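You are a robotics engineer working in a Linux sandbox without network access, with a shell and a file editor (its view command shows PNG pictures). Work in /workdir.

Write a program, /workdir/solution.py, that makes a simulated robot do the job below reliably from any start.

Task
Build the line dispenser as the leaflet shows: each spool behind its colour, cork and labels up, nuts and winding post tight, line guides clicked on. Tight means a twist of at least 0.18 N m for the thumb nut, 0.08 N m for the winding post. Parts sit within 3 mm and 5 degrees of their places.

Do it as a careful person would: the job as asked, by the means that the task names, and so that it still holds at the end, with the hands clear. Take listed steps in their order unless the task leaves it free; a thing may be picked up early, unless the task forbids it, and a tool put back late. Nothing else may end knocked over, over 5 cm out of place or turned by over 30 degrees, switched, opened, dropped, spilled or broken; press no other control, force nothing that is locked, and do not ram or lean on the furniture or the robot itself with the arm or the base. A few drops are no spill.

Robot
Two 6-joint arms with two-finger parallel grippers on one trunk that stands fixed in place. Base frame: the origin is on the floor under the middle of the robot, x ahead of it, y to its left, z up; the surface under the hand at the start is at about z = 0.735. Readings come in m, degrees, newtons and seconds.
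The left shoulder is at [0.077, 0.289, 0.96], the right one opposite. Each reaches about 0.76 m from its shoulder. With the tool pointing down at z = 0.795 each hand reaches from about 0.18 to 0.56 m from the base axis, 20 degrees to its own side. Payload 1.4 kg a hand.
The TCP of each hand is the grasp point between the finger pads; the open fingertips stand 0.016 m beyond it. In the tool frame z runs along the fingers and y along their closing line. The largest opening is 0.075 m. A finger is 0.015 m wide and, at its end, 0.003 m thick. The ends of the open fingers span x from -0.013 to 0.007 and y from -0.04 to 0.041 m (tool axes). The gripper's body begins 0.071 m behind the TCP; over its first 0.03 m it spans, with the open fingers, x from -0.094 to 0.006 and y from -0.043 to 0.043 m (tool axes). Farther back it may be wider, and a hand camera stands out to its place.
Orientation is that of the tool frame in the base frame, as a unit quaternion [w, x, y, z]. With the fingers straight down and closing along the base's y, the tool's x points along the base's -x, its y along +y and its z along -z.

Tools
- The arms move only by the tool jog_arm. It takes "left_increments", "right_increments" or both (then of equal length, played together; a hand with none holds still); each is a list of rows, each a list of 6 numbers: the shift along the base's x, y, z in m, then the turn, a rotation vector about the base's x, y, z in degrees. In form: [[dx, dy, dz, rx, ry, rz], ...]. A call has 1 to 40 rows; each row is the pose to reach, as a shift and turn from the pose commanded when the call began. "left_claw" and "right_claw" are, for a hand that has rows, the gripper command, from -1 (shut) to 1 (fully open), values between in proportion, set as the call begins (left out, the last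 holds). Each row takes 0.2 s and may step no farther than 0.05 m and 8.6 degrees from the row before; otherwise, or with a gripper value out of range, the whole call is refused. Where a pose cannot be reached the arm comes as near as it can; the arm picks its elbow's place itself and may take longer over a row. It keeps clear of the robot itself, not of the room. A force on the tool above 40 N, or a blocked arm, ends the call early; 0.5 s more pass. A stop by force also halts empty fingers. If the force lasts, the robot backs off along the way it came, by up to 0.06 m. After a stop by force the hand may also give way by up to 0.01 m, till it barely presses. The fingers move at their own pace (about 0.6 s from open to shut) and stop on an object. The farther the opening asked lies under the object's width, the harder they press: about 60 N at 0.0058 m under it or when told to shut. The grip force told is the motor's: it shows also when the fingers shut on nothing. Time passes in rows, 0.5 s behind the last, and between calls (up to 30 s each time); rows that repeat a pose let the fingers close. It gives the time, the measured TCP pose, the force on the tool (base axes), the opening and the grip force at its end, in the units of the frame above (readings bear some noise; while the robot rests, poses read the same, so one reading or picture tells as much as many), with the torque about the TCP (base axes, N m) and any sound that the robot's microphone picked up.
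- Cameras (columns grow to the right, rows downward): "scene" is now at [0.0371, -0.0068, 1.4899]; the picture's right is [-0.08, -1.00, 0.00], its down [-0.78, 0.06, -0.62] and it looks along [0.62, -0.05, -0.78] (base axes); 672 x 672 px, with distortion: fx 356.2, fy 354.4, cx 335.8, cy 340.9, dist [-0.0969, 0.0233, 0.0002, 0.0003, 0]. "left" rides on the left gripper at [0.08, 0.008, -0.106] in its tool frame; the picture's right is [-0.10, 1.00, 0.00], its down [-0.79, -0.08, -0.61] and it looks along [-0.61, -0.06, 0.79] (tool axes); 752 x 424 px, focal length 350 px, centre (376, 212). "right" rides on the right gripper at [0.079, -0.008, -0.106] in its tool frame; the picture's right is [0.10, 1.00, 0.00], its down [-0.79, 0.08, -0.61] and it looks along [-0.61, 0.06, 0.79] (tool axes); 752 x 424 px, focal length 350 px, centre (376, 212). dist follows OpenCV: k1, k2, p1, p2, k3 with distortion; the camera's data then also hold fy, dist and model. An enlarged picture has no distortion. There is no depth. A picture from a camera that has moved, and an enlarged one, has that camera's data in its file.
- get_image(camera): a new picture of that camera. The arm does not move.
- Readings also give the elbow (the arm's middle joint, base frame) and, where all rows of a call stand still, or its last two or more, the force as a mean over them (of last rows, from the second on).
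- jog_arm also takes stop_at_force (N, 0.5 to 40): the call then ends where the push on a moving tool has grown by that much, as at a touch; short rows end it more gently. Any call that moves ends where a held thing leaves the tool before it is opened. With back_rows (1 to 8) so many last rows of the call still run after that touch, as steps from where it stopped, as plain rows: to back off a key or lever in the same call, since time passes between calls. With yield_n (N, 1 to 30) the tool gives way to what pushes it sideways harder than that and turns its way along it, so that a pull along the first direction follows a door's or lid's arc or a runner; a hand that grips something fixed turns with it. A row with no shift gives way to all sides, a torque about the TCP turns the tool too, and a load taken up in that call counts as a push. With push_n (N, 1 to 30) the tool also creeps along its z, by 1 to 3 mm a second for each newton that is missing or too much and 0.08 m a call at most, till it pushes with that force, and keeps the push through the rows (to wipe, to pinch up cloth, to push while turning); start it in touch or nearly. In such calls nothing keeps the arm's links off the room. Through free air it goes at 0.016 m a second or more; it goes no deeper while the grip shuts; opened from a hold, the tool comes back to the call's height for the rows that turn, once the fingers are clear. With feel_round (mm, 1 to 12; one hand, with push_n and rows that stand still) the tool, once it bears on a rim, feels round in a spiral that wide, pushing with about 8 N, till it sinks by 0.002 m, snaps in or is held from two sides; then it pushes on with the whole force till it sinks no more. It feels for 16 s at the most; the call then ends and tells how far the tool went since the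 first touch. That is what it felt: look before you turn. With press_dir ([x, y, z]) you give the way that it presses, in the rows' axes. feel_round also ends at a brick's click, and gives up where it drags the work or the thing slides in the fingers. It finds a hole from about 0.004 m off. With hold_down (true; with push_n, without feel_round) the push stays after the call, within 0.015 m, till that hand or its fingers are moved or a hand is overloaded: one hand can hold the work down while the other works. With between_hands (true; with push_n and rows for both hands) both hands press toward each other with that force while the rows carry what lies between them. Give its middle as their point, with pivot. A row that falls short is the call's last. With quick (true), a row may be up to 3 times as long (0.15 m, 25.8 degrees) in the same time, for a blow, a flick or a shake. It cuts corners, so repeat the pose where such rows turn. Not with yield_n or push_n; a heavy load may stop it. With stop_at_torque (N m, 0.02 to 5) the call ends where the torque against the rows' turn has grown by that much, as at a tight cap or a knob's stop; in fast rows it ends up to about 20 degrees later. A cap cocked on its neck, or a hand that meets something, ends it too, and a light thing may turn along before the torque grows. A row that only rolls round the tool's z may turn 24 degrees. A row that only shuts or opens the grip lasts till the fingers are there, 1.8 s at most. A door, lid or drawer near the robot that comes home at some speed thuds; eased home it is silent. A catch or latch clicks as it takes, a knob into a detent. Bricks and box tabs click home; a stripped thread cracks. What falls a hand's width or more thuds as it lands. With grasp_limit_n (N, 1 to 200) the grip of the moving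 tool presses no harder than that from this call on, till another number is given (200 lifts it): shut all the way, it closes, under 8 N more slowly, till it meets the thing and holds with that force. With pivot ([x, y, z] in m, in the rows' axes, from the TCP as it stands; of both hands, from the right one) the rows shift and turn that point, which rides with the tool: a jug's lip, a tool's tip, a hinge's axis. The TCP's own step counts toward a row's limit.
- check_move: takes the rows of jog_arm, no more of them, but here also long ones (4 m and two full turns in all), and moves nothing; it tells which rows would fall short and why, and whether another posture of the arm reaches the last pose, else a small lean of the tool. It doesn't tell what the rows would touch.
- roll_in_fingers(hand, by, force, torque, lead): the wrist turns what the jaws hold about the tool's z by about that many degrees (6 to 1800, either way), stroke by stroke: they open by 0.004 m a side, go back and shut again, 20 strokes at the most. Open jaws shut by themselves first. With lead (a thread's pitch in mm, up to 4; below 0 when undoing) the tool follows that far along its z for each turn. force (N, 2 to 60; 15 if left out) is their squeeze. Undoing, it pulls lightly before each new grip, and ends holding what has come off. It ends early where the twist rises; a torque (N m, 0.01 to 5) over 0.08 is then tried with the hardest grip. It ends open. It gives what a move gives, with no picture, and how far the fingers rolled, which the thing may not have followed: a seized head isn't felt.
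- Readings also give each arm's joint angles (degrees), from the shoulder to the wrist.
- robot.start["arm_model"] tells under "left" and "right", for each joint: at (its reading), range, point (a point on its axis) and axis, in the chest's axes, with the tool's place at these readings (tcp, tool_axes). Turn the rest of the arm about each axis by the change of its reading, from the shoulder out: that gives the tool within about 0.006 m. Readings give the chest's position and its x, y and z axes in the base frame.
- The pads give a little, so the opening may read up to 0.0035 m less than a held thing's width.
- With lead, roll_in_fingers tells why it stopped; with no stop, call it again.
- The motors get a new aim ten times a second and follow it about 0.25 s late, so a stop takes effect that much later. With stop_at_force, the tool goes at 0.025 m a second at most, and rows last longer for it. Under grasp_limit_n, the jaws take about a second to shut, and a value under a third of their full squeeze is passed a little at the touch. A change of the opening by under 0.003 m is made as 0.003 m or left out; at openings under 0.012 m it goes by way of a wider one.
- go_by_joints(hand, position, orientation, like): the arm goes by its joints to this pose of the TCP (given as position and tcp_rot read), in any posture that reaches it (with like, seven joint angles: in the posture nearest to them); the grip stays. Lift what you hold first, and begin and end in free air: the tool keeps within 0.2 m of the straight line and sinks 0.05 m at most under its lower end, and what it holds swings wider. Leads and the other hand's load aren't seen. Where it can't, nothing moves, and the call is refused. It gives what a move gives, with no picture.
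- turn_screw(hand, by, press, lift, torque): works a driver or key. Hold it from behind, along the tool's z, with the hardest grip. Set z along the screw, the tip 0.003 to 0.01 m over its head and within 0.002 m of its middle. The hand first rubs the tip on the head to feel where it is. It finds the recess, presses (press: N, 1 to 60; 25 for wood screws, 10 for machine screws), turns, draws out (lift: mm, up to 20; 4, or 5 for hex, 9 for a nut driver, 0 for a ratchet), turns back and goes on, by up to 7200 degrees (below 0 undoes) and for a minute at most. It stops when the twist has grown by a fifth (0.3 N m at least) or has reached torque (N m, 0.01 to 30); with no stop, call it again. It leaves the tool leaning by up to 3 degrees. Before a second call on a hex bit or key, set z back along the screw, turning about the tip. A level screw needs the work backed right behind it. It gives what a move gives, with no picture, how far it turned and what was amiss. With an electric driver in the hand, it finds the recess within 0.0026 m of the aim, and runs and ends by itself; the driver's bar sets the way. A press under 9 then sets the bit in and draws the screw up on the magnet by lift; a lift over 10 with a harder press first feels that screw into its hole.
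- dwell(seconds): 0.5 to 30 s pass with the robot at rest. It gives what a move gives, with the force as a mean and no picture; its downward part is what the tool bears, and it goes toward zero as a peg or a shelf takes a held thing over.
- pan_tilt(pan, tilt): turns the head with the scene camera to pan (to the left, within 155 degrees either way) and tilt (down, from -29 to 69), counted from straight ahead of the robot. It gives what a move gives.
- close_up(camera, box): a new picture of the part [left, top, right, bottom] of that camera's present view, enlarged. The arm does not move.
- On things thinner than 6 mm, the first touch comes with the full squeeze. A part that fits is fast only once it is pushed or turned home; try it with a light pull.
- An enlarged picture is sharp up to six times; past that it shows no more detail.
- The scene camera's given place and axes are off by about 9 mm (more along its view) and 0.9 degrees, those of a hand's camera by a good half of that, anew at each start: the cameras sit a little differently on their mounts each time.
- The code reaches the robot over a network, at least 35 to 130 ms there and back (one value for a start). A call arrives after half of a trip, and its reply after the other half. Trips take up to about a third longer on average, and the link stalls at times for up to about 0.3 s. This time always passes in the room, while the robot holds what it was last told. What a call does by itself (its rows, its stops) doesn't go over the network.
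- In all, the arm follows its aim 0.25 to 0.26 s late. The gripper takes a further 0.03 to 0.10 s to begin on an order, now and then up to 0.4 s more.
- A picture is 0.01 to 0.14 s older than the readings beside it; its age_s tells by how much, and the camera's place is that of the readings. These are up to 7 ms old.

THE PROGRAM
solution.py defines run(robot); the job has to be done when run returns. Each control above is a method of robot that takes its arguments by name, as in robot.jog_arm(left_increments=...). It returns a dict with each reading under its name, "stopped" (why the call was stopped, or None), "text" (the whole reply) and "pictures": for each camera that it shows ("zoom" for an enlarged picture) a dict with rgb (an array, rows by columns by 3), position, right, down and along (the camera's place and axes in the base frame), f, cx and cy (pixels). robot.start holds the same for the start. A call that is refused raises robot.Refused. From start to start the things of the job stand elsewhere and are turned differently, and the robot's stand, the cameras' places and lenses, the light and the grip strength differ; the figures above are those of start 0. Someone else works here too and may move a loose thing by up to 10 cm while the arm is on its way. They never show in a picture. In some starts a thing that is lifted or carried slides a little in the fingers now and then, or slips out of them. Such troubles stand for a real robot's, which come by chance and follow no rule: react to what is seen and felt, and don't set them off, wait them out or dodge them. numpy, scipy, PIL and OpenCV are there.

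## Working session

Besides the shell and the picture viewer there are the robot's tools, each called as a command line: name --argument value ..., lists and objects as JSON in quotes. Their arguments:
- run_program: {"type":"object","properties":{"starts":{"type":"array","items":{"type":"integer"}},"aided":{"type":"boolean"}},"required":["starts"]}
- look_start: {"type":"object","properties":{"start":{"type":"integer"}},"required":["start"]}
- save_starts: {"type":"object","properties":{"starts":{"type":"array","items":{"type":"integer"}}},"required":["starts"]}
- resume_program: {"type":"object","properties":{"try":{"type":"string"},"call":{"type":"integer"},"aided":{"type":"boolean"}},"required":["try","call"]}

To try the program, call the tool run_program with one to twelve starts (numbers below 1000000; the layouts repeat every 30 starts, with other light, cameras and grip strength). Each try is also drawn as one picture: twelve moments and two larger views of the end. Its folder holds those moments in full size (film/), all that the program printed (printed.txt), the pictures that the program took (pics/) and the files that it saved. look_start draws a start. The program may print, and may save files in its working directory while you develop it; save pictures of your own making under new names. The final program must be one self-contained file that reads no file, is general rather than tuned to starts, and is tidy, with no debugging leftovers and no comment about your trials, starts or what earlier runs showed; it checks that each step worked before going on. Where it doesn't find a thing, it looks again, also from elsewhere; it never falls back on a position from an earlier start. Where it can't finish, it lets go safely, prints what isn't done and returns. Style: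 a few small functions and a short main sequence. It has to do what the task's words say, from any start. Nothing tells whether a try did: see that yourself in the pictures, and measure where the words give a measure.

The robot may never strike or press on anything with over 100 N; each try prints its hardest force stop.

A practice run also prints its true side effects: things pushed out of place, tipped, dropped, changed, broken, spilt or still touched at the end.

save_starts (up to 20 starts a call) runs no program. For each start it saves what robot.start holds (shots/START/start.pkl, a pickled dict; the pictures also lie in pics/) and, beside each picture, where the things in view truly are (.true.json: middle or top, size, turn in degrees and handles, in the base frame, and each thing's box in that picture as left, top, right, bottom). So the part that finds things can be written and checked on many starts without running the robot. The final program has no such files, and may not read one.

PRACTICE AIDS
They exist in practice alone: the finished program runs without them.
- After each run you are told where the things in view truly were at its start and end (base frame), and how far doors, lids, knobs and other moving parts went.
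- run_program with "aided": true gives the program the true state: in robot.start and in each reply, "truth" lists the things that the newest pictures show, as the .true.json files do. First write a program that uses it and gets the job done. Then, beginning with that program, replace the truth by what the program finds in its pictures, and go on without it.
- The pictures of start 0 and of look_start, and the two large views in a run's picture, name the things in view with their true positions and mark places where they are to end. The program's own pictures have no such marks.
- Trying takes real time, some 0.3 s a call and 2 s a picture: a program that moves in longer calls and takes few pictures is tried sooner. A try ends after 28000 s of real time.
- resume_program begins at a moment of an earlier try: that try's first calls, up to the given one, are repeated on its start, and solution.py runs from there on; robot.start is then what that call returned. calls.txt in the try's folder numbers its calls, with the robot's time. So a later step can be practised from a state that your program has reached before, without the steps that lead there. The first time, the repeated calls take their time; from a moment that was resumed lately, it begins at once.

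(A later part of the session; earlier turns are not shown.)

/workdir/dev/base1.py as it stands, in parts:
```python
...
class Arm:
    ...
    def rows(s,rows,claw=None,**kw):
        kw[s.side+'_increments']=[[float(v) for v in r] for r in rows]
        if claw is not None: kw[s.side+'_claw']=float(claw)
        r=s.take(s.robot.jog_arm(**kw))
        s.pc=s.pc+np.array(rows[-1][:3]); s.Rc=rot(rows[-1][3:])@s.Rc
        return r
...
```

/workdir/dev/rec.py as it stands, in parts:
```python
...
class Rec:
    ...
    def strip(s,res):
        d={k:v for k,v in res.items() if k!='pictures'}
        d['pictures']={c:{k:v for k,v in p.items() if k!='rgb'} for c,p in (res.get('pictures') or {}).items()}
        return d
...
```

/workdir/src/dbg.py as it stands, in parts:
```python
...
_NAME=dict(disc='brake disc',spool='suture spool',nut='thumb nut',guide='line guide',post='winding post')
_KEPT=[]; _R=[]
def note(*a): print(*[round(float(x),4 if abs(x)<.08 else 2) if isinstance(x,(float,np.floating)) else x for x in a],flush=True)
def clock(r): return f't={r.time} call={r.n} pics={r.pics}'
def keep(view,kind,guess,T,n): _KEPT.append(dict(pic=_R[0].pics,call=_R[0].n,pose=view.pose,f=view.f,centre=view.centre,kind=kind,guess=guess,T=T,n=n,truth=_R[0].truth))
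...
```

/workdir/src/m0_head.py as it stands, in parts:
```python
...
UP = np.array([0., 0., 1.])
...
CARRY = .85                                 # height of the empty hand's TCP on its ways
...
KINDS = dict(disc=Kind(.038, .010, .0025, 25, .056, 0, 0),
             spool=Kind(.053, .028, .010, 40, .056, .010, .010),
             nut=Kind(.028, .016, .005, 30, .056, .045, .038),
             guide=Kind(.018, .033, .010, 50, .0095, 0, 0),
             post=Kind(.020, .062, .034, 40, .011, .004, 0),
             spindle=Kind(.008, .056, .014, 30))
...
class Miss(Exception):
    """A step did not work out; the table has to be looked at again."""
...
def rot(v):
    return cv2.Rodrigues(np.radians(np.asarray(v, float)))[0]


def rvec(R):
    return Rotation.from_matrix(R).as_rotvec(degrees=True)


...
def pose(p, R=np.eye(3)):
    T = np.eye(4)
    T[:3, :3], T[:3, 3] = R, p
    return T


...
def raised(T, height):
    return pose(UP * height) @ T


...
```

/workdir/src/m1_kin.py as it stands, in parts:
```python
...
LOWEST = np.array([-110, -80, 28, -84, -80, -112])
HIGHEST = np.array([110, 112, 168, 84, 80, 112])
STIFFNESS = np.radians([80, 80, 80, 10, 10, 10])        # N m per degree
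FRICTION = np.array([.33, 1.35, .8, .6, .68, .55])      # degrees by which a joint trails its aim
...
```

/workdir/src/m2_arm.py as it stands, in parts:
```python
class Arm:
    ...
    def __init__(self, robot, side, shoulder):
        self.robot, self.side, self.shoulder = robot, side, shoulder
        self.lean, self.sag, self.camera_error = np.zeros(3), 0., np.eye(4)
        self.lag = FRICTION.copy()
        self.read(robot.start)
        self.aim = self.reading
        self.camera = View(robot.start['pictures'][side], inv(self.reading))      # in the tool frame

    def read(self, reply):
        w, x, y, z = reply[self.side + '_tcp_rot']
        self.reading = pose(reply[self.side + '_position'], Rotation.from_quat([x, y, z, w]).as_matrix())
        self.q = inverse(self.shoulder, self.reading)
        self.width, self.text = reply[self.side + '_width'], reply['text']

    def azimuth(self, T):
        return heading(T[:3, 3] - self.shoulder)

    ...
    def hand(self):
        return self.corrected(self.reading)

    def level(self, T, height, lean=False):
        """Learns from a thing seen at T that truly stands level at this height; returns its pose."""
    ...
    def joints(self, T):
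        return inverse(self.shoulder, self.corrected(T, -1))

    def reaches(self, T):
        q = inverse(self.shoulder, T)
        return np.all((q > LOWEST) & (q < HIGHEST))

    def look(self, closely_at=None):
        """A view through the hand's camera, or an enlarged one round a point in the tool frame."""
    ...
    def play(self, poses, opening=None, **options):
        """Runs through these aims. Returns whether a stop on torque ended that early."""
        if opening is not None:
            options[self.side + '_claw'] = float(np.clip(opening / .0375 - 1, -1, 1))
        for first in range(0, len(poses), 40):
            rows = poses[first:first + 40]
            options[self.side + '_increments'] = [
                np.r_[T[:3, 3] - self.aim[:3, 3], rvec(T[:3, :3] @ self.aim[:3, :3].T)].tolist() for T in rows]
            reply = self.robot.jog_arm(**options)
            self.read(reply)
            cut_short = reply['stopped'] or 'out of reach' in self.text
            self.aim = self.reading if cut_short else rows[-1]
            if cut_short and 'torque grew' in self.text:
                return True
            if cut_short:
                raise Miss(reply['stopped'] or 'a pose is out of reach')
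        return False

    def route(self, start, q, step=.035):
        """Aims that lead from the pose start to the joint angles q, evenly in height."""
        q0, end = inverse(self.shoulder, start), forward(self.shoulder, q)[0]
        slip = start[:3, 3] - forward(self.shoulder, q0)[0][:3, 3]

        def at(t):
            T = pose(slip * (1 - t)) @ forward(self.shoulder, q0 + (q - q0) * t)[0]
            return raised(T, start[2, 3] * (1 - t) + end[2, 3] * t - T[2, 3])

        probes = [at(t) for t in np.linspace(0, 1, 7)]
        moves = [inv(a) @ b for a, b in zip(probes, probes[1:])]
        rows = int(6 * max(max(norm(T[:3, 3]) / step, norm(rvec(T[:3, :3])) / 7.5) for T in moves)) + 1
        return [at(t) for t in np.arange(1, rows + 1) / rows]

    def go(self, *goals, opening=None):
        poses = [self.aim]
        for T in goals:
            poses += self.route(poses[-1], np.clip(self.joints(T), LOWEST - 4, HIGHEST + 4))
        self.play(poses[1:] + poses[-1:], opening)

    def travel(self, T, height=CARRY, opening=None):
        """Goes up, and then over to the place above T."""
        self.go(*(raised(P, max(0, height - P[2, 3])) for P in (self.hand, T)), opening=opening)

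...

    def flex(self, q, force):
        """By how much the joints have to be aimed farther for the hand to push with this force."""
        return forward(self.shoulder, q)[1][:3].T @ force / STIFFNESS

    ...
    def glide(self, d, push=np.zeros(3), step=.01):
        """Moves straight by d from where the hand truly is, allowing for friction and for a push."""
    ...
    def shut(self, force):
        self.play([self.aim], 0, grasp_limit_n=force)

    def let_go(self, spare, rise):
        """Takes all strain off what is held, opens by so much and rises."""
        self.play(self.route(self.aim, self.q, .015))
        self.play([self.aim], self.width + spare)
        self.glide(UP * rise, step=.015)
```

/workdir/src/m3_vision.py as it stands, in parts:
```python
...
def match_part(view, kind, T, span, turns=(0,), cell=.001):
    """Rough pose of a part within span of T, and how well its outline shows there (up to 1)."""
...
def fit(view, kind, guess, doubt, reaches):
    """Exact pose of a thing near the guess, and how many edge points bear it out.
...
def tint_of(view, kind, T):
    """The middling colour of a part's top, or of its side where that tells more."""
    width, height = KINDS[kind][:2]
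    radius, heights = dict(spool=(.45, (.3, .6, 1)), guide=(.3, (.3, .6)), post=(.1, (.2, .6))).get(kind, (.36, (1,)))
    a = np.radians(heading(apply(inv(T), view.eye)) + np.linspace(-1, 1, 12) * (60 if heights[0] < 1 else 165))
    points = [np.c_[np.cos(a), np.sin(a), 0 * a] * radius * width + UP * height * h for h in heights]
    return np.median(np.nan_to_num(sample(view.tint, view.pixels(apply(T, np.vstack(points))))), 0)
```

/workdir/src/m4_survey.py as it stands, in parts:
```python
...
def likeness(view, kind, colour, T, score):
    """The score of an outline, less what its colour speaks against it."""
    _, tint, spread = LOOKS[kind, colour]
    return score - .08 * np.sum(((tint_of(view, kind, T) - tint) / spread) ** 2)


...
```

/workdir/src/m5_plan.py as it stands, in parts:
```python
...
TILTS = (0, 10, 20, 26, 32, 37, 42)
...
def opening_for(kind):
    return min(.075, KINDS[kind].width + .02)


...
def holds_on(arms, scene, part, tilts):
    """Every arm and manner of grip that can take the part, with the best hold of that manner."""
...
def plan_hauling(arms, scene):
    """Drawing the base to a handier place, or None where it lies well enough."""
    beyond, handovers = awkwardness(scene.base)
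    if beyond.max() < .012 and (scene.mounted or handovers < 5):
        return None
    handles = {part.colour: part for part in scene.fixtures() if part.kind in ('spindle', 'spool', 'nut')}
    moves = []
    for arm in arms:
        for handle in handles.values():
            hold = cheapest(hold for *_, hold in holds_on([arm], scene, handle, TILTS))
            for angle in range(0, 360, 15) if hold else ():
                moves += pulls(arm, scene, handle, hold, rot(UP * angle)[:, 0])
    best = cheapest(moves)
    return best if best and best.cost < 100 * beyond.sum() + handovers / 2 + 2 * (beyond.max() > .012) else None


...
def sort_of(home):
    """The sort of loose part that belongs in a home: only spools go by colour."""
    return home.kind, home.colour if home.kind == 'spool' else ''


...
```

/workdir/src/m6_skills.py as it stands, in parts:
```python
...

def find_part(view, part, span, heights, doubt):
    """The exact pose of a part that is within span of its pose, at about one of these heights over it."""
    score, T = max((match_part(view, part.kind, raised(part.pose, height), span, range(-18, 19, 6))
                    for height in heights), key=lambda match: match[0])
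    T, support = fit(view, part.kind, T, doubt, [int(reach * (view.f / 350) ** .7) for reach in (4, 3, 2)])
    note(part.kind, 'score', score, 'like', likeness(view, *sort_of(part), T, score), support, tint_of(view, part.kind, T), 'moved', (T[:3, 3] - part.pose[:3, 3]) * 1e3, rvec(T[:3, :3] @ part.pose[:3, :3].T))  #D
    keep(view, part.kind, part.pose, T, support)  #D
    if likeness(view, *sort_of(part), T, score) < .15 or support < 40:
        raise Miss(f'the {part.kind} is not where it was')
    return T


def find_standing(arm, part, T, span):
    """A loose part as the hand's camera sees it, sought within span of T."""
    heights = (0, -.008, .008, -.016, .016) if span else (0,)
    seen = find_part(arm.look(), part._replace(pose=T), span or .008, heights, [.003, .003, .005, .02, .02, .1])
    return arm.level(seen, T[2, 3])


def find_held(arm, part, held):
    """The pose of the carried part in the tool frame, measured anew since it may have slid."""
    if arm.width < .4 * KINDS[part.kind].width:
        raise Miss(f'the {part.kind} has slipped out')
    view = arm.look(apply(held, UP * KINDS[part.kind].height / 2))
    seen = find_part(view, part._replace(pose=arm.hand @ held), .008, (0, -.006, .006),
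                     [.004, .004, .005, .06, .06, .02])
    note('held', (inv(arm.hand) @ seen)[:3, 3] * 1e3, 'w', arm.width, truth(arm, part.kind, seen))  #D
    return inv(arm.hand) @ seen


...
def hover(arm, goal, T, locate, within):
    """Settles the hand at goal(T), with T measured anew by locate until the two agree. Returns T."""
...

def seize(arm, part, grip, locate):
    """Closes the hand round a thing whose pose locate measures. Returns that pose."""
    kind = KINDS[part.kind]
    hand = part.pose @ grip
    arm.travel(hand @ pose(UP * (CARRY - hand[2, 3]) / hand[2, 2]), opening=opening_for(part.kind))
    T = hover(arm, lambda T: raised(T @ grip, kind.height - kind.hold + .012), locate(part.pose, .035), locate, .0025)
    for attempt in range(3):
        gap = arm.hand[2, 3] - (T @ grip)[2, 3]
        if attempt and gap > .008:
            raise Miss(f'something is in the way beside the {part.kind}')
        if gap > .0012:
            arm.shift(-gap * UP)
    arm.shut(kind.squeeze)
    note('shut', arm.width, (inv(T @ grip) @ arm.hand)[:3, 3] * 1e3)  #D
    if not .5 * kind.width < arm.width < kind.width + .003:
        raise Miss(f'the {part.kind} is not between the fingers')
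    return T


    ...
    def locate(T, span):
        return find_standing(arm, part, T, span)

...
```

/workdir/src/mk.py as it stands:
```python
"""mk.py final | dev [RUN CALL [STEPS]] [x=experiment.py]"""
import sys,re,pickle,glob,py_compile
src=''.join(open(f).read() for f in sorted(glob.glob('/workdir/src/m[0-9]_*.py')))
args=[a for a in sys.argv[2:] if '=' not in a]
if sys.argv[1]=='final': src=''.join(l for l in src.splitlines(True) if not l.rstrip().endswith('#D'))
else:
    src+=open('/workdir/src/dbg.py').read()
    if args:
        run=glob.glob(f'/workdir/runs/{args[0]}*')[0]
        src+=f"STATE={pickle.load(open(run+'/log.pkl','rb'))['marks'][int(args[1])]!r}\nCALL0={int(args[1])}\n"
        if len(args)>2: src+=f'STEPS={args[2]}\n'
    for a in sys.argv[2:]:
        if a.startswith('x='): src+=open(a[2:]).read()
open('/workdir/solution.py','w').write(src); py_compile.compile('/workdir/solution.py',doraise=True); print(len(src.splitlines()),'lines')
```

```bash
cd /workdir/runs; cat 029*/printed.txt | cut -c1-200 | head -40
```

```text
SCENE -0.45 [471. 135.] -176.0 13 of 13 offset [ 3.7  -8.06  0.  ] t=42.5 call=32 pics=2
P 0.36 0.86 0 0 [-21.98  31.99  90.41  58.06   0.67   0.4 ] base 160 [465.65 149.41] -175.34 lean [ 0.33 -1.18] sag 2.57
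P 0.4 0.88 0 0 [-22.08  39.84  72.93  66.54   0.57   0.29] base 196 [464.52 147.32] -175.46 lean [ 0.21 -1.4 ] sag 2.28
P 0.42 0.88 0 0 [-22.04  45.38  63.02  70.79   0.55   0.22] base 195 [464.16 146.66] -175.34 lean [ 0.22 -1.31] sag 2.12
P 0.43 0.89 0 0 [-22.    48.38  55.3   75.5    0.66   0.26] base 181 [464.2  146.58] -175.33 lean [ 0.27 -1.19] sag 2.52
P 0.435 0.895 0 0 [-22.02  50.3   50.62  78.25   0.66   0.24] base 179 [463.75 146.17] -175.35 lean [ 0.24 -1.18] sag 2.52
P 0.36 0.93 0 0 [-21.89  31.34  76.71  73.01   0.55   0.37] base 183 [465.58 150.29] -175.28 lean [ 0.39 -0.93] sag 2.62
P 0.36 0.95 0 0 [-21.9   31.33  74.22  76.21   0.57   0.37] base 186 [464.88 150.59] -175.32 lean [ 0.29 -1.15] sag 2.21
P 0.36 0.965 0 0 [-21.84  31.3   70.49  79.72   0.64   0.43] base 200 [464.81 149.69] -175.34 lean [ 0.11 -1.26] sag 2.12
P 0.36 0.86 0 0 [-21.89  32.21  88.49  58.48   0.66   0.36] base 169 [465.67 149.69] -175.32 lean [ 0.44 -1.17] sag 2.8
P 0.42 0.86 0 90 [-27.57  36.23  83.36  59.81   0.58  83.45] base 175 [463.5  146.07] -175.74 lean [ 0.21 -1.3 ] sag 1.44
P 0.46 0.86 0 90 [-27.44  46.09  66.43  66.57   0.49  84.  ] base 182 [463.77 145.81] -175.52 lean [ 0.27 -1.31] sag 1.44
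P 0.48 0.86 0 90 [-27.37  52.01  55.47  71.61   0.49  84.07] base 188 [463.51 145.86] -175.45 lean [ 0.26 -1.32] sag 1.66
P 0.42 0.86 0 -90 [-16.18  38.82  82.07  60.7    0.46 -83.58] base 208 [466.03 145.91] -175.39 lean [ 0.13 -1.59] sag 0.47
P 0.46 0.86 0 -90 [-16.38  45.97  66.81  66.68   0.6  -83.95] base 247 [465.09 142.51] -175.52 lean [ 0.3  -1.79] sag 1.1
P 0.48 0.86 0 -90 [-16.5   51.95  55.65  71.78   0.51 -84.24] base 253 [464.7  140.92] -175.63 lean [ 0.34 -1.76] sag 1.45
P 0.36 0.86 0 0 [-21.62  34.64  88.49  58.19   0.38  -0.53] base 167 [465.1  147.33] -175.68 lean [ 0.26 -1.18] sag 1.73
settle err [ 0.11  0.01 -0.39  0.22  0.2  -0.17] t=95.0 call=81 pics=18
settle err [ 0.58  3.05 -8.08  7.79  1.81  0.6 ] t=97.7 call=82 pics=18
time: 98.6
left_position: [0.3962, 0.164, 0.8323]
left_tcp_rot: [-0.037, 0.191, 0.981, -0.015]
left_wrist_force: [-3.4, 1.9, 0.6]
left_wrist_torque: [0.03, -0.08, 0.06]
left_width: 0.0749
left_grip_force: 0.1
left_joint angles: [21.0, 39.7, 0.0, 85.9, 58.3, 87.5, -1.0]
left_elbow: [0.2362, 0.2319, 1.163]
right_position: [0.2573, -0.4029, 0.9537]
right_tcp_rot: [-0.031, 0.24, 0.97, 0.014]
right_wrist_force: [1.8, 0.1, 0.5]
right_wrist_torque: [-0.06, 0.01, -0.03]
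right_width: 0.0749
right_grip_force: 0.0
right_joint angles: [-28.0, 2.8, 0.0, 108.6, 72.5, 89.3, -0.3]
right_elbow: [0.0889, -0.315 [ 4.88 -1.41  2.36] t=98.6 call=83 pics=18
settle err [-0.1  -0.04 -0.23  0.23 -0.07  0.06] t=101.2 call=84 pics=18
settle err [ 0.1   0.13 -0.4   0.23  0.04  0.13] t=103.8 call=85 pics=18
P 0.45 0.86 10 0 [46.5  43.   70.31 56.84 -0.57 -0.56] base 205 [472.84 127.57] 179.32 lean [-1.55 -3.44] sag 1.31
P 0.5 0.86 10 0 [46.63 58.97 41.11 68.69 -0.58 -0.47] base 229 [471.95 131.25] 179.11 lean [-1.45 -3.3 ] sag 2.19
```

```bash
cd /workdir/src; python - <<'E'
import re
def sub(f,a,b,n=1):
    s=open(f).read(); assert s.count(a)>=1,(f,a); open(f,'w').write(s.replace(a,b) if n==0 else s.replace(a,b,n))
sub('m1_kin.py',"HIGHEST = np.array([110, 112, 168, 84, 80, 112])","HIGHEST = np.array([110, 112, 168, 78, 80, 112])")
sub('m2_arm.py',"        self.lag = FRICTION.copy()\n","        self.lag, self.astray = FRICTION.copy(), False\n")
sub('m2_arm.py',"""        w, x, y, z = reply[self.side + '_tcp_rot']
""","""        self.reply = reply
        w, x, y, z = reply[self.side + '_tcp_rot']
""")
sub('m2_arm.py',"""            self.aim = self.reading if cut_short else rows[-1]
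""","""            self.aim, self.astray = (self.reading, True) if cut_short else (rows[-1], self.astray)
""")
sub('m2_arm.py',"""    def route(self""","""    def aim_anew(self):
        \"\"\"After a stop the commanded pose is known only roughly; this sets it to the present one.\"\"\"
        present = [list(self.reply[self.side + key]) for key in ('_position', '_tcp_rot', '_joint angles')]
        self.aim, self.astray = self.reading, False
        self.read(self.robot.go_by_joints(hand=self.side, **dict(zip(('position', 'orientation', 'like'), present))))

    def route(self""")
sub('m2_arm.py',"LOWEST - 4, HIGHEST + 4","LOWEST - 3, HIGHEST + 2")
sub('m2_arm.py',"""    def flex(self""","""    def creep(self, T):
        \"\"\"Goes the short way to T, with every joint that has to turn aimed past its place by its lag.\"\"\"
        q = self.joints(T)
        poses = self.route(self.aim, q + np.tanh((q - self.q) / .2) * self.lag, .008)
        self.play(poses + poses[-1:])

    def flex(self""")
sub('m2_arm.py',"""        self.glide(UP * rise, step=.015)
""","""        self.glide(UP * rise, step=.015)
        if self.astray:
            self.aim_anew()
""")
sub('m5_plan.py',"holds_on([arm], scene, handle, TILTS))","holds_on([arm], scene, handle, TILTS[2:]))")
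s=open('m6_skills.py').read()
a=s.index('def find_part'); b=s.index('def find_held')
s=s[:a]+'''def find_part(view, part, span, heights, doubt):
    """The exact pose of a part that is within span of its pose, at about one of these heights over it."""
    score, T = max((match_part(view, part.kind, raised(part.pose, height), span, range(-18, 19, 6))
                    for height in heights), key=lambda match: match[0])
    T, support = fit(view, part.kind, T, doubt, [int(reach * (view.f / 350) ** .7) for reach in (4, 3, 2)])
    note(part.kind, 'score', score, 'like', likeness(view, *sort_of(part), T, score), support, tint_of(view, part.kind, T), 'moved', (T[:3, 3] - part.pose[:3, 3]) * 1e3, rvec(T[:3, :3] @ part.pose[:3, :3].T))  #D
    keep(view, part.kind, part.pose, T, support)  #D
    if score < .33 or support < 35:
        raise Miss(f'the {part.kind} is not where it was')
    return T


def find_standing(arm, part, T, span):
    """A loose part as the hand's camera sees it, sought within span of T."""
    view, heights = arm.look(), (0, -.008, .008, -.016, .016) if span else (0, -.005, .005)
    seen = find_part(view, part._replace(pose=T), span or .01, heights, [.003, .003, .005, .02, .02, .1])
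    if span and likeness(view, *sort_of(part), seen, 1) < .4:
        raise Miss(f'the {part.kind} has the wrong colour')
    return arm.level(seen, T[2, 3])


'''+s[b:]
a=s.index('def seize'); b=s.index("    arm.shut(kind.squeeze)\n    note('shut'")
s=s[:a]+'''def first_sight(arm, hand, locate, opening):
    """Looks at a thing from well above the pose hand, and from farther back if need be."""
    for tilt in range(0, 45, 4):
        T = pose(hand[:3, 3], rot(rot(UP * arm.azimuth(hand)) @ [0, -tilt, 0]) @ hand[:3, :3])
        T = T @ pose(UP * min(-.09, (CARRY - T[2, 3]) / T[2, 2]))
        if arm.reaches(T):
            break
    arm.travel(T, opening=opening)
    try:
        return locate()
    except Miss:
        arm.go(pose(rot(UP * arm.azimuth(T)) @ [-.03, .02, .02]) @ T)
        return locate()


def seize(arm, part, grip, locate):
    """Closes the hand round a thing whose pose locate measures. Returns that pose."""
    kind = KINDS[part.kind]
    T = first_sight(arm, part.pose @ grip, lambda: locate(part.pose, .035), opening_for(part.kind))
    arm.travel(T @ grip, max(CARRY - .025, (T @ grip)[2, 3] + kind.height - kind.hold + .02))
    T = hover(arm, lambda T: raised(T @ grip, kind.height - kind.hold + .015), T, locate, .0025)
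    for attempt in range(4):
        off = (arm.hand - T @ grip)[:3, 3]
        note('  creep', off * 1e3)  #D
        if attempt > 1 and off[2] > .006:
            raise Miss(f'something is in the way beside the {part.kind}')
        if abs(off[2]) > .0015 or norm(off) > .003:
            arm.creep(T @ grip)
'''+s[b:]
open('m6_skills.py','w').write(s)
E
cd /workdir/dev; cat pl.py; 
```

```text
# offline planner simulation on the true layouts
import sys,time,json,glob,pickle
exec(''.join(open(f'/workdir/src/{m}.py').read() for m in('m0_head','m1_kin','m2_arm','m3_vision','m4_survey','m5_plan')))
np.set_printoptions(precision=2,suppress=True,linewidth=170)
mount,shift_part,rake,haul='mount','shift','rake','haul'
NAME={'brake disc':'disc','suture spool':'spool','thumb nut':'nut','line guide':'guide','winding post':'post'}
def layout(s):
    T={}
    for f in glob.glob(f'/workdir/shots/{s}/pics/*.true.json'):
        for t in json.load(open(f))['things']: T[(t['name'],tuple(t['centre']))]=t
    for r in glob.glob('/workdir/runs/025_*'):
        if int(r.split('start')[1])%30==s:
            T={(t['name'],tuple(t['centre'])):t for n,kw,x,*_ in pickle.load(open(r+'/log.pkl','rb')) for t in x.get('truth') or []}
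            T={(k[0],i):t for i,(k,t) in enumerate(T.items())}
    T=list(T.values()); S=Scene.__new__(Scene); S.mounted=[]; S.parts=[]; cols=list(SLOTS); free=np.zeros(FIELD.shape[:2],bool); tray=None
    for t in T:
        if t['name']=='dispenser base': S.base=upright([*t['centre'][:2],BASE_TOP],t['yaw'])
        elif t['name']=='fittings tray': tray=upright([*t['centre'][:2],0],t['yaw']); size=t['size']
        elif not any(norm(p.pose[:2,3]-t['centre'][:2])<.01 for p in S.parts): k=NAME[t['name']]; S.parts.append(Part(k,cols.pop() if k=='spool' else '',upright([*t['centre'][:2],TABLE],t['yaw'])))
    if tray is None:
        P=np.array([p.pose[:3,3] for p in S.parts if p.kind in('nut','guide','post')]); N=[p for p in S.parts if p.kind=='nut']
        tray=upright(P.mean(0),heading(N[0].pose[:3,3]-N[1].pose[:3,3])); size=(.25,.19)
    free=(FIELD[...,0]>.19)&(FIELD[...,0]<.82)&(FIELD[...,1]>tray[1,3]-.25)&(FIELD[...,1]<tray[1,3]+.95)&(np.max(abs(apply(inv(tray),FIELD)[...,:2])-np.array(size[:2])/2,-1)>0)
    S.clearing=cv2.distanceTransform(np.uint8(free),cv2.DIST_L2,5)*CELL
    return S
class Rb: start=pickle.load(open('/workdir/shots/0/start.pkl','rb'))
arms=[Arm(Rb,s,h) for s,h in zip(('left','right'),SHOULDERS)]
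def sim(s,rng=None):
    S=layout(s); out=[]; tm=0
    for home in homes():
        if not any(p[:2]==sort_of(home) for p in S.parts): S.mounted.append(home); out.append('?'); continue
        for k in range(10):
            t0=time.time()
            try: m=plan(arms,S,home)
            except Miss as e: out.append(f'MISS {home.kind} {e}'); break
            tm=max(tm,time.time()-t0); a=m.details[0]; p=m.details[1]; rest=[q for q in S.parts if norm(q.pose[:2,3]-p.pose[:2,3])>.002]
            tilt=lambda g:round(np.degrees(np.arccos(-g[2,2])))
            if m.skill=='mount': S.parts=rest; S.mounted.append(home); out.append(f'{a.side[0]}{p.kind[0].upper()}{tilt(m.details[2])}'); break
            if m.skill=='shift': S.parts=rest+[p._replace(pose=m.details[3])]; out.append(f'{a.side[0]}>{p.kind[0]}{tilt(m.details[2])}')
            if m.skill=='rake': S.parts=rest+[p._replace(pose=pose(m.details[4])@p.pose)]; out.append(f'rake{p.kind[0]}{m.details[2]}')
            if m.skill=='haul':
                d=m.details[3]; at=apply(inv(S.base),p.pose[:3,3]); n=int(round(norm(d)/.02))
                for i in range(n): S.base=drawn(S.base,at,d/n)
                out.append(f'[{a.side[0]}haul{tilt(m.details[2])} {norm(d)*100:.0f}cm→{S.base[0,3]*100:.0f},{S.base[1,3]*100:.0f},{heading(S.base[:3,0]):.0f}]')
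        else: out.append('LOOP')
    b,h=awkwardness(S.base); print(s,' '.join(out),f'| {b.max()*1e3:.0f} n={len(out)} t={tm:.1f}',flush=True)
if __name__=='__main__':
    for s in map(int,sys.argv[1:]): sim(s)
```

```bash
cd /workdir/dev; (python pl.py $(seq 0 14) > /tmp/a.txt &  python pl.py $(seq 15 29) > /tmp/b.txt; wait); cat /tmp/a.txt /tmp/b.txt | cut -c1-260
```

```text
0 l>d0 [lhaul32 24cm→36,4,-54] [lhaul20 4cm→35,-0,-56] rD0 lD0 ? lS0 l>s20 lS0 l>s32 lS0 rN0 rN15 r>n26 rN0 rG0 rG0 rG0 rP0 | 0 n=19 t=1.4
1 [lhaul20 8cm→37,10,-153] lD0 lD0 lD0 ? lS0 lS0 r>n0 lN0 rN15 rN0 r>g0 lG0 r>g0 lG0 rG0 rP0 | 0 n=17 t=1.5
2 l>d0 [lhaul20 10cm→37,15,169] lD0 lD0 l>d42 lD0 lS0 l>s32 lS0 lS10 r>n0 lN0 r>n20 rN15 r>n37 lN0 r>g0 lG5 r>g10 lG5 r>g20 lG0 r>p0 lP0 | 0 n=24 t=2.0
3 [lhaul20 16cm→36,0,-77] lD0 l>d32 lD0 l>d32 lD0 lS0 l>s20 lS0 lS5 rN0 rN0 rN0 rG0 rG0 rG0 rP0 | 0 n=17 t=1.9
4 [rhaul20 10cm→37,-13,163] l>d20 rD15 r>d32 rD0 r>d32 rD0 l>s0 rS0 l>s20 rS15 lS0 rN0 rN0 rN0 rG0 rG0 rG0 rP0 | 0 n=19 t=3.9
5 r>d0 [lhaul20 24cm→39,-5,-60] rD0 l>d37 lD0 raked48 l>d32 rD15 lS0 rakes56 l>s37 lS0 l>s20 rS15 rN10 r>n20 rN0 r>n26 rN0 rG0 rG0 rG5 r>p20 rP0 | 0 n=24 t=6.9
6 lD0 l>d32 lD0 raked48 l>d32 lD0 lS0 lS15 lS0 rN0 rN0 rN0 rG0 rG0 rG0 rP0 | 0 n=16 t=0.2
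7 [lhaul20 16cm→38,21,-21] lD0 lD15 l>s32 raked48 l>d32 lD0 lS0 lS0 lS0 r>n0 lN15 r>n10 lN15 r>n26 lN15 r>g0 lG0 r>g0 lG0 r>g10 lG0 r>p0 lP0 | 4 n=24 t=2.8
8 [lhaul20 10cm→37,14,165] lD0 l>d26 lD0 l>d26 lD0 lS0 rakes48 l>s37 lS0 lS0 r>n0 lN0 rN15 rN10 r>g0 lG0 r>g0 lG0 r>g0 lG0 r>p0 lP0 | 0 n=23 t=1.7
9 [lhaul20 16cm→34,0,-84] lD0 r>d32 lD0 l>d42 lD0 lS0 lS15 lS5 rN0 rN0 rN0 rG0 rG0 rG0 rP0 | 0 n=16 t=1.4
10 r>d0 [lhaul20 18cm→33,-1,-87] rD0 lD15 l>d42 lD0 lS0 rakes48 l>s37 lS0 lS5 rN15 r>n20 rN0 r>n26 rN0 rG0 rG0 rG0 rP0 | 0 n=20 t=1.7
11 r>d0 l>d0 [lhaul37 26cm→33,2,-107] lD0 rD0 l>s20 raked48 l>d32 lD0 lS0 l>s32 lS0 lS0 rN15 rN0 rN15 rG0 rG0 rG0 rP0 | 0 n=20 t=2.4
12 lD15 l>d26 lD0 l>s32 raked48 l>d32 lD0 lS0 lS0 lS0 r>n0 lN15 r>n20 lN0 r>n26 lN0 r>g0 lG0 r>g0 lG0 r>g10 lG0 rP0 | 0 n=23 t=1.6
13 r>d20 rD0 l>d26 rD15 r>d32 rD0 rS0 rakes48 l>s37 rS15 l>s0 rS15 rN15 rN15 r>n20 rN0 rG0 rG0 rG0 rP0 | 5 n=20 t=4.8
14 [lhaul20 12cm→37,8,35] [lhaul20 20cm→33,-7,75] lD0 lD0 l>d32 lD0 lS15 rakes48 l>s37 lS0 lS0 rN0 r>n20 rN0 r>n26 lN0 rG0 rG0 r>g10 rG0 rP0 | 0 n=21 t=1.5
15 l>d0 [lhaul20 20cm→28,4,-92] lD0 l>d32 lD0 l>d32 lD0 lS0 rakes48 l>s37 lS0 lS0 rN0 rN0 rN0 rG0 rG0 rG0 rP0 | 0 n=19 t=1.9
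16 l>d0 [lhaul37 26cm→37,-2,-43] [lhaul20 2cm→36,-2,-47] lD0 lD0 l>d42 lD0 lS0 l>s26 lS0 lS15 rN15 rN15 rN15 rG0 rG0 rG0 rP0 | 0 n=18 t=1.0
17 l>d0 l>s0 [lhaul20 22cm→32,4,-80] lD0 lD0 l>d26 lD0 lS0 l>s26 lS0 lS0 rN15 rN0 rN0 rG0 rG0 rG0 rP0 | 0 n=18 t=1.8
18 l>d0 [rhaul20 26cm→35,-1,126] lD0 lD0 raked52 r>d32 rD0 lS15 l>s37 lS0 l>s26 lS0 rN0 rN0 rN15 rG0 rG0 rG0 rP0 | 0 n=19 t=1.2
19 [lhaul42 26cm→33,-1,-111] lD0 lD0 l>d32 lD0 lS0 l>s26 lS0 lS0 rN0 rN0 rN0 rG0 rG0 rG0 rP0 | 0 n=16 t=1.3
20 l>d0 l>s0 l>d0 [lhaul42 30cm→36,8,-55] lD0 lD0 l>s20 l>s42 raked60 l>d32 lD0 lS0 lS0 lS0 r>n0 lN15 rN15 r>n26 rN0 rG5 rG0 r>g10 rG0 rP0 | 2 n=24 t=8.9
21 [lhaul20 22cm→32,-4,74] lD0 l>d20 lD0 raked48 r>d32 rD0 lS0 l>s42 lS0 lS15 rN0 rN0 rN15 rG0 rG0 rG0 rP0 | 0 n=18 t=1.9
22 [lhaul20 10cm→37,6,49] lD0 lD0 l>d26 lD0 lS0 rakes56 l>s37 lS0 l>s20 lS0 rN0 rN0 r>n0 lN15 rG0 rG0 r>g0 lG0 r>p0 lP0 | 7 n=21 t=1.7
23 [lhaul20 22cm→38,22,-27] [lhaul20 20cm→35,8,-73] lD0 l>d20 lD0 l>d37 lD0 lS0 rakes48 l>s37 lS0 l>s20 lS0 r>n0 lN0 rN10 rN0 r>g0 lG5 rG0 rG0 rP0 | 0 n=22 t=1.9
24 [lhaul20 16cm→34,-3,-60] lD0 lD15 l>d32 lD0 lS0 rakes48 l>s42 lS0 lS0 rN0 rN0 rN15 rG0 rG0 rG0 rP0 | 0 n=17 t=1.5
25 l>d0 [lhaul20 26cm→38,-2,-66] lD0 rD0 ? lS0 rakes48 l>s42 lS0 lS15 rN15 rN15 r>n20 rN0 rG0 rG0 rG0 rP0 | 8 n=18 t=2.2
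26 l>d0 [lhaul20 20cm→37,22,-36] [lhaul20 30cm→35,-2,-96] lD0 l>d37 lD0 raked48 l>d32 lD0 lS0 rakes48 l>s37 lS0 lS15 rN0 rN15 r>n20 rN0 rG0 rG0 rG0 rP0 | 0 n=22 t=2.2
27 l>d0 [lhaul26 20cm→38,12,46] lD0 lD0 l>d20 lD0 ? lS0 l>s26 lS0 rN15 rN15 r>n20 lN15 rG0 rG0 r>g0 lG0 r>p0 lP0 | 0 n=20 t=1.9
28 l>d0 [lhaul32 28cm→37,14,-167] lD0 lD0 lD0 lS0 l>s26 lS0 lS0 r>n0 lN0 rN15 rN5 r>g0 lG0 r>g0 lG5 r>g0 lG0 rP0 | 0 n=20 t=2.0
29 l>s0 l>d0 l>d0 [lhaul42 36cm→43,19,-41] [lhaul20 4cm→39,20,-42] lD0 lD0 r>d0 lD0 lS0 l>s20 lS0 lS0 r>n0 lN15 r>n0 lN15 r>n0 lN15 r>g0 lG0 r>g0 lG0 r>g0 lG5 r>p0 lP0 | 0 n=27 t=2.3
```

```bash
cd /workdir/src; python - <<'E'
s=open('dbg.py').read()
s=s.replace("for x in a],flush=True)","for x in a],flush=True,file=_F)").replace("_KEPT=[]; _R=[]","_KEPT=[]; _R=[]; _F=open('notes.txt','w')")
open('dbg.py','w').write(s)
E
cat > /workdir/dev/sm.sh <<'E'
#!/bin/bash
# sm.sh RUN : one line per start
for d in /workdir/runs/$1*; do echo "== $(basename $d): $(grep -E '^END' $d/notes.txt) | $(tail -1 $d/printed.txt | cut -c1-110)"
python - $d <<'P'
import sys,re
out=[];mark=0
for l in open(sys.argv[1]+'/notes.txt'):
    w=l.split()
    if l.startswith('----'): mark=w[-1]
    if l.startswith('MOVE') and w[1]!='get_ready': out.append(w[2][0]+dict(mount='',shift_part='>',haul='H',rake='R',tighten='T')[w[1]]+(w[3][0].upper() if w[1]=='mount' else w[3][0]))
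    if l.startswith('MISS'): out.append(f'<@{mark} {l[5:60].strip()}>')
    if l.startswith('REFUSED'): out.append('{'+l[:120].strip()+'}')
    if '!!' in l and 'snap' not in l: out.append('{'+l[5:70].strip()+'}')
print(' '.join(out))
P
done
E
chmod +x /workdir/dev/sm.sh; python mk.py dev
```

```text
1353 lines
```

run_program --starts '[9,0,2,6,13,22]' --aided true

```text
start 9: the program ran to its end; ended at 2820 s after 1698 calls; force stops 1, the hardest at 40 N; side effects: none; picture: runs/030_start9/film.png
truly, at the start (base frame, m): dispenser base middle [0.497, 0.045, 0.769], turned -88.0 degrees; brake disc middle [0.627, -0.074, 0.74], turned -98.0 degrees; suture spool middle [0.54, 0.329, 0.749], turned -106.0 degrees; brake disc middle [0.547, 0.414, 0.74], turned 177.0 degrees; suture spool middle [0.583, 0.241, 0.749], turned -64.0 degrees; brake disc middle [0.665, 0.056, 0.74], turned -173.0 degrees; suture spool middle [0.41, 0.252, 0.749], turned -52.0 degrees; thumb nut middle [0.496, -0.213, 0.747], turned 3.0 degrees; line guide middle [0.406, -0.217, 0.755], turned -79.0 degrees; thumb nut middle [0.499, -0.283, 0.747], turned 3.0 degrees; line guide middle [0.408, -0.269, 0.755], turned -99.0 degrees; thumb nut middle [0.502, -0.353, 0.747], turned 3.0 degrees; line guide middle [0.411, -0.321, 0.755], turned -82.0 degrees; winding post middle [0.418, -0.372, 0.77], turned 3.0 degrees; fittings tray middle [0.449, -0.29, 0.74], turned -87.0 degrees
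truly, at the end (base frame, m): dispenser base middle [0.343, -0.01, 0.769], turned -75.0 degrees; suture spool middle [0.346, 0.086, 0.771], turned -167.0 degrees; brake disc middle [0.346, 0.086, 0.752], turned 52.0 degrees; suture spool middle [0.367, 0.009, 0.771], turned -102.0 degrees; suture spool middle [0.388, -0.068, 0.771], turned 24.0 degrees; thumb nut middle [0.346, 0.086, 0.793], turned 118.0 degrees; line guide middle [0.394, -0.229, 0.748], turned 108.0 degrees; thumb nut middle [0.367, 0.009, 0.793], turned 27.0 degrees; line guide middle [0.296, 0.073, 0.763], turned -75.0 degrees; thumb nut middle [0.387, -0.069, 0.793], turned 19.0 degrees; line guide middle [0.411, -0.321, 0.755], turned -82.0 degrees; winding post middle [0.418, -0.372, 0.77], turned 3.0 degrees; fittings tray middle [0.449, -0.29, 0.74], turned -87.0 degrees
Stopped: the guide does not go onto its pin. Not done: yellow guide, brown guide, post

start 0: the program ran to its end; ended at 1253 s after 747 calls; force stops 0; side effects: none; picture: runs/030_start0/film.png
truly, at the start (base frame, m): dispenser base middle [0.594, 0.046, 0.769], turned -77.0 degrees; brake disc middle [0.441, 0.266, 0.74], turned 13.0 degrees; suture spool middle [0.656, 0.267, 0.749], turned -114.0 degrees; brake disc middle [0.447, -0.003, 0.74], turned -73.0 degrees; suture spool middle [0.602, 0.354, 0.749], turned -99.0 degrees; suture spool middle [0.49, 0.338, 0.749], turned -89.0 degrees; thumb nut middle [0.626, -0.243, 0.747], turned -24.0 degrees; line guide middle [0.544, -0.207, 0.755], turned -106.0 degrees; thumb nut middle [0.597, -0.307, 0.747], turned -24.0 degrees; line guide middle [0.523, -0.254, 0.755], turned -126.0 degrees; thumb nut middle [0.569, -0.371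, 0.747], turned -24.0 degrees; line guide middle [0.501, -0.301, 0.755], turned -109.0 degrees; winding post middle [0.485, -0.35, 0.77], turned -24.0 degrees; fittings tray middle [0.55, -0.291, 0.74], turned -114.0 degrees
truly, at the end (base frame, m): dispenser base middle [0.353, -0.08, 0.769], turned 1.0 degrees; brake disc middle [0.34, -0.051, 0.752], turned -19.0 degrees; suture spool middle [0.481, 0.258, 0.749], turned -119.0 degrees; brake disc middle [0.261, -0.053, 0.752], turned -100.0 degrees; suture spool middle [0.602, 0.354, 0.749], turned -99.0 degrees; brake disc middle [0.42, -0.05, 0.752], turned -49.0 degrees; suture spool middle [0.49, 0.338, 0.749], turned -89.0 degrees; thumb nut middle [0.626, -0.243, 0.747], turned -24.0 degrees; line guide middle [0.544, -0.207, 0.755], turned -106.0 degrees; thumb nut middle [0.597, -0.307, 0.747], turned -24.0 degrees; line guide middle [0.523, -0.254, 0.755], turned -126.0 degrees; thumb nut middle [0.569, -0.371, 0.747], turned -24.0 degrees; line guide middle [0.501, -0.301, 0.755], turned -109.0 degrees; winding post middle [0.485, -0.35, 0.77], turned -24.0 degrees
Stopped: the base is not where it was. Not done: blue spool, yellow spool, brown spool, blue nut, yellow nut, brown nut, blue guide, yellow guide, brown guide, post

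start 2: the program ran to its end; ended at 2417 s after 1460 calls; force stops 0; side effects: none; picture: runs/030_start2/film.png
truly, at the start (base frame, m): dispenser base middle [0.465, 0.144, 0.769], turned -178.0 degrees; brake disc middle [0.554, 0.426, 0.74], turned -81.0 degrees; suture spool middle [0.576, 0.32, 0.749], turned -113.0 degrees; brake disc middle [0.686, 0.123, 0.74], turned 43.0 degrees; suture spool middle [0.656, 0.376, 0.749], turned -85.0 degrees; brake disc middle [0.409, 0.259, 0.74], turned 73.0 degrees; suture spool middle [0.473, 0.36, 0.749], turned -48.0 degrees; thumb nut middle [0.61, -0.069, 0.747], turned -25.0 degrees; line guide middle [0.529, -0.032, 0.755], turned -107.0 degrees; thumb nut middle [0.581, -0.133, 0.747], turned -25.0 degrees; line guide middle [0.507, -0.079, 0.755], turned -127.0 degrees; thumb nut middle [0.552, -0.197, 0.747], turned -25.0 degrees; line guide middle [0.485, -0.127, 0.755], turned -110.0 degrees; winding post middle [0.469, -0.175, 0.77], turned -25.0 degrees
truly, at the end (base frame, m): dispenser base middle [0.376, 0.152, 0.769], turned 172.0 degrees; suture spool middle [0.463, 0.112, 0.771], turned -138.0 degrees; suture spool middle [0.384, 0.122, 0.771], turned -125.0 degrees; suture spool middle [0.304, 0.133, 0.771], turned -68.0 degrees; thumb nut middle [0.305, 0.133, 0.793], turned -73.0 degrees; line guide middle [0.312, 0.185, 0.763], turned -8.0 degrees; thumb nut middle [0.384, 0.122, 0.793], turned -11.0 degrees; line guide middle [0.391, 0.174, 0.763], turned -8.0 degrees; thumb nut middle [0.463, 0.111, 0.793], turned 95.0 degrees; line guide middle [0.47, 0.163, 0.763], turned -7.0 degrees; winding post middle [0.436, -0.159, 0.75], turned -109.0 degrees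; tissue box middle [0.257, -0.835, 0.886], turned 176.0 degrees
Stopped: it is not to be seen. Not done: post

start 6: the program ran to its end; ended at 476 s after 283 calls; force stops 0; side effects: none; picture: runs/030_start6/film.png
truly, at the start (base frame, m): dispenser base middle [0.324, -0.022, 0.769], turned -15.0 degrees; brake disc middle [0.589, 0.014, 0.74], turned 147.0 degrees; suture spool middle [0.4, 0.219, 0.749], turned -126.0 degrees; brake disc middle [0.721, 0.393, 0.74], turned 161.0 degrees; suture spool middle [0.593, 0.226, 0.749], turned -124.0 degrees; brake disc middle [0.575, 0.326, 0.74], turned -15.0 degrees; suture spool middle [0.5, 0.285, 0.749], turned -31.0 degrees; thumb nut middle [0.496, -0.279, 0.747], turned -30.0 degrees; line guide middle [0.418, -0.234, 0.755], turned -112.0 degrees; thumb nut middle [0.461, -0.34, 0.747], turned -30.0 degrees; line guide middle [0.392, -0.279, 0.755], turned -132.0 degrees; thumb nut middle [0.426, -0.4, 0.747], turned -30.0 degrees; line guide middle [0.366, -0.324, 0.755], turned -115.0 degrees; winding post middle [0.345, -0.37, 0.77], turned -30.0 degrees; fittings tray middle [0.415, -0.319, 0.74], turned -120.0 degrees
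truly, at the end (base frame, m): dispenser base middle [0.324, -0.022, 0.769], turned -15.0 degrees; brake disc middle [0.242, 0.029, 0.752], turned 105.0 degrees; suture spool middle [0.4, 0.219, 0.749], turned -126.0 degrees; brake disc middle [0.32, 0.009, 0.752], turned 81.0 degrees; suture spool middle [0.593, 0.226, 0.749], turned -124.0 degrees; brake disc middle [0.547, 0.25, 0.74], turned -6.0 degrees; suture spool middle [0.5, 0.285, 0.749], turned -31.0 degrees; thumb nut middle [0.496, -0.279, 0.747], turned -30.0 degrees; line guide middle [0.418, -0.234, 0.755], turned -112.0 degrees; thumb nut middle [0.461, -0.34, 0.747], turned -30.0 degrees; line guide middle [0.392, -0.279, 0.755], turned -132.0 degrees; thumb nut middle [0.426, -0.4, 0.747], turned -30.0 degrees; line guide middle [0.366, -0.324, 0.755], turned -115.0 degrees; winding post middle [0.345, -0.37, 0.77], turned -30.0 degrees; fittings tray middle [0.415, -0.319, 0.74], turned -120.0 degrees
Stopped: it is not to be seen. Not done: brown disc, blue spool, yellow spool, brown spool, blue nut, yellow nut, brown nut, blue guide, yellow guide, brown guide, post

start 13: the program ran to its end; ended at 1426 s after 813 calls; force stops 0; side effects: none; picture: runs/030_start13/film.png
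truly, at the start (base frame, m): dispenser base middle [0.394, -0.179, 0.769], turned -174.0 degrees; brake disc middle [0.629, -0.106, 0.74], turned -113.0 degrees; suture spool middle [0.546, 0.152, 0.749], turned -110.0 degrees; brake disc middle [0.625, 0.192, 0.74], turned -111.0 degrees; suture spool middle [0.658, 0.032, 0.749], turned -99.0 degrees; brake disc middle [0.611, -0.264, 0.74], turned -104.0 degrees; suture spool middle [0.417, 0.019, 0.749], turned -32.0 degrees; thumb nut middle [0.57, -0.495, 0.747], turned -34.0 degrees; line guide middle [0.495, -0.445, 0.755], turned -116.0 degrees; thumb nut middle [0.531, -0.554, 0.747], turned -34.0 degrees; line guide middle [0.466, -0.489, 0.755], turned -136.0 degrees; thumb nut middle [0.492, -0.612, 0.747], turned -34.0 degrees; line guide middle [0.437, -0.532, 0.755], turned -119.0 degrees; winding post middle [0.413, -0.577, 0.77], turned -34.0 degrees; fittings tray middle [0.486, -0.53, 0.74], turned -124.0 degrees
truly, at the end (base frame, m): dispenser base middle [0.394, -0.179, 0.769], turned -174.0 degrees; suture spool middle [0.488, -0.197, 0.771], turned 72.0 degrees; brake disc middle [0.409, -0.206, 0.752], turned -164.0 degrees; suture spool middle [0.409, -0.206, 0.771], turned -147.0 degrees; brake disc middle [0.488, -0.197, 0.752], turned -95.0 degrees; suture spool middle [0.33, -0.215, 0.771], turned -99.0 degrees; thumb nut middle [0.489, -0.196, 0.793], turned -18.0 degrees; line guide middle [0.495, -0.445, 0.755], turned -116.0 degrees; thumb nut middle [0.409, -0.205, 0.793], turned -7.0 degrees; line guide middle [0.466, -0.489, 0.755], turned -136.0 degrees; thumb nut middle [0.33, -0.214, 0.8], turned 44.0 degrees; line guide middle [0.437, -0.532, 0.755], turned -119.0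 degrees; winding post middle [0.413, -0.577, 0.77], turned -34.0 degrees; fittings tray middle [0.486, -0.53, 0.74], turned -124.0 degrees
Stopped: it is not to be seen. Not done: brown nut, blue guide, yellow guide, brown guide, post

start 22: the program ran to its end; ended at 485 s after 313 calls; force stops 0; side effects: none; picture: runs/030_start22/film.png
truly, at the start (base frame, m): dispenser base middle [0.386, 0.122, 0.769], turned 25.0 degrees; brake disc middle [0.425, 0.339, 0.74], turned -98.0 degrees; suture spool middle [0.595, 0.456, 0.749], turned -134.0 degrees; brake disc middle [0.549, 0.317, 0.74], turned 121.0 degrees; suture spool middle [0.768, 0.453, 0.749], turned -60.0 degrees; brake disc middle [0.629, 0.293, 0.74], turned -59.0 degrees; suture spool middle [0.495, 0.436, 0.749], turned -79.0 degrees; thumb nut middle [0.501, -0.082, 0.747], turned 27.0 degrees; line guide middle [0.421, -0.123, 0.755], turned -55.0 degrees; thumb nut middle [0.533, -0.144, 0.747], turned 27.0 degrees; line guide middle [0.445, -0.169, 0.755], turned -75.0 degrees; thumb nut middle [0.565, -0.206, 0.747], turned 27.0 degrees; line guide middle [0.468, -0.215, 0.755], turned -58.0 degrees; winding post middle [0.496, -0.258, 0.77], turned 27.0 degrees; fittings tray middle [0.491, -0.171, 0.74], turned -63.0 degrees
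truly, at the end (base frame, m): dispenser base middle [0.366, 0.084, 0.769], turned 39.0 degrees; suture spool middle [0.277, 0.048, 0.771], turned 166.0 degrees; brake disc middle [0.338, 0.098, 0.752], turned 19.0 degrees; suture spool middle [0.755, 0.352, 0.762], turned -168.0 degrees; brake disc middle [0.401, 0.149, 0.752], turned -135.0 degrees; suture spool middle [0.495, 0.436, 0.749], turned -79.0 degrees; thumb nut middle [0.501, -0.082, 0.747], turned 27.0 degrees; line guide middle [0.421, -0.123, 0.755], turned -55.0 degrees; thumb nut middle [0.533, -0.144, 0.747], turned 27.0 degrees; line guide middle [0.445, -0.169, 0.755], turned -75.0 degrees; thumb nut middle [0.565, -0.206, 0.747], turned 27.0 degrees; line guide middle [0.468, -0.215, 0.755], turned -58.0 degrees; winding post middle [0.496, -0.258, 0.77], turned 27.0 degrees; fittings tray middle [0.491, -0.171, 0.74], turned -63.0 degrees; tissue box middle [0.257, -0.835, 0.886], turned 176.0 degrees
Stopped: it is not to be seen. Not done: yellow spool, brown spool, blue nut, yellow nut, brown nut, blue guide, yellow guide, brown guide, post
```

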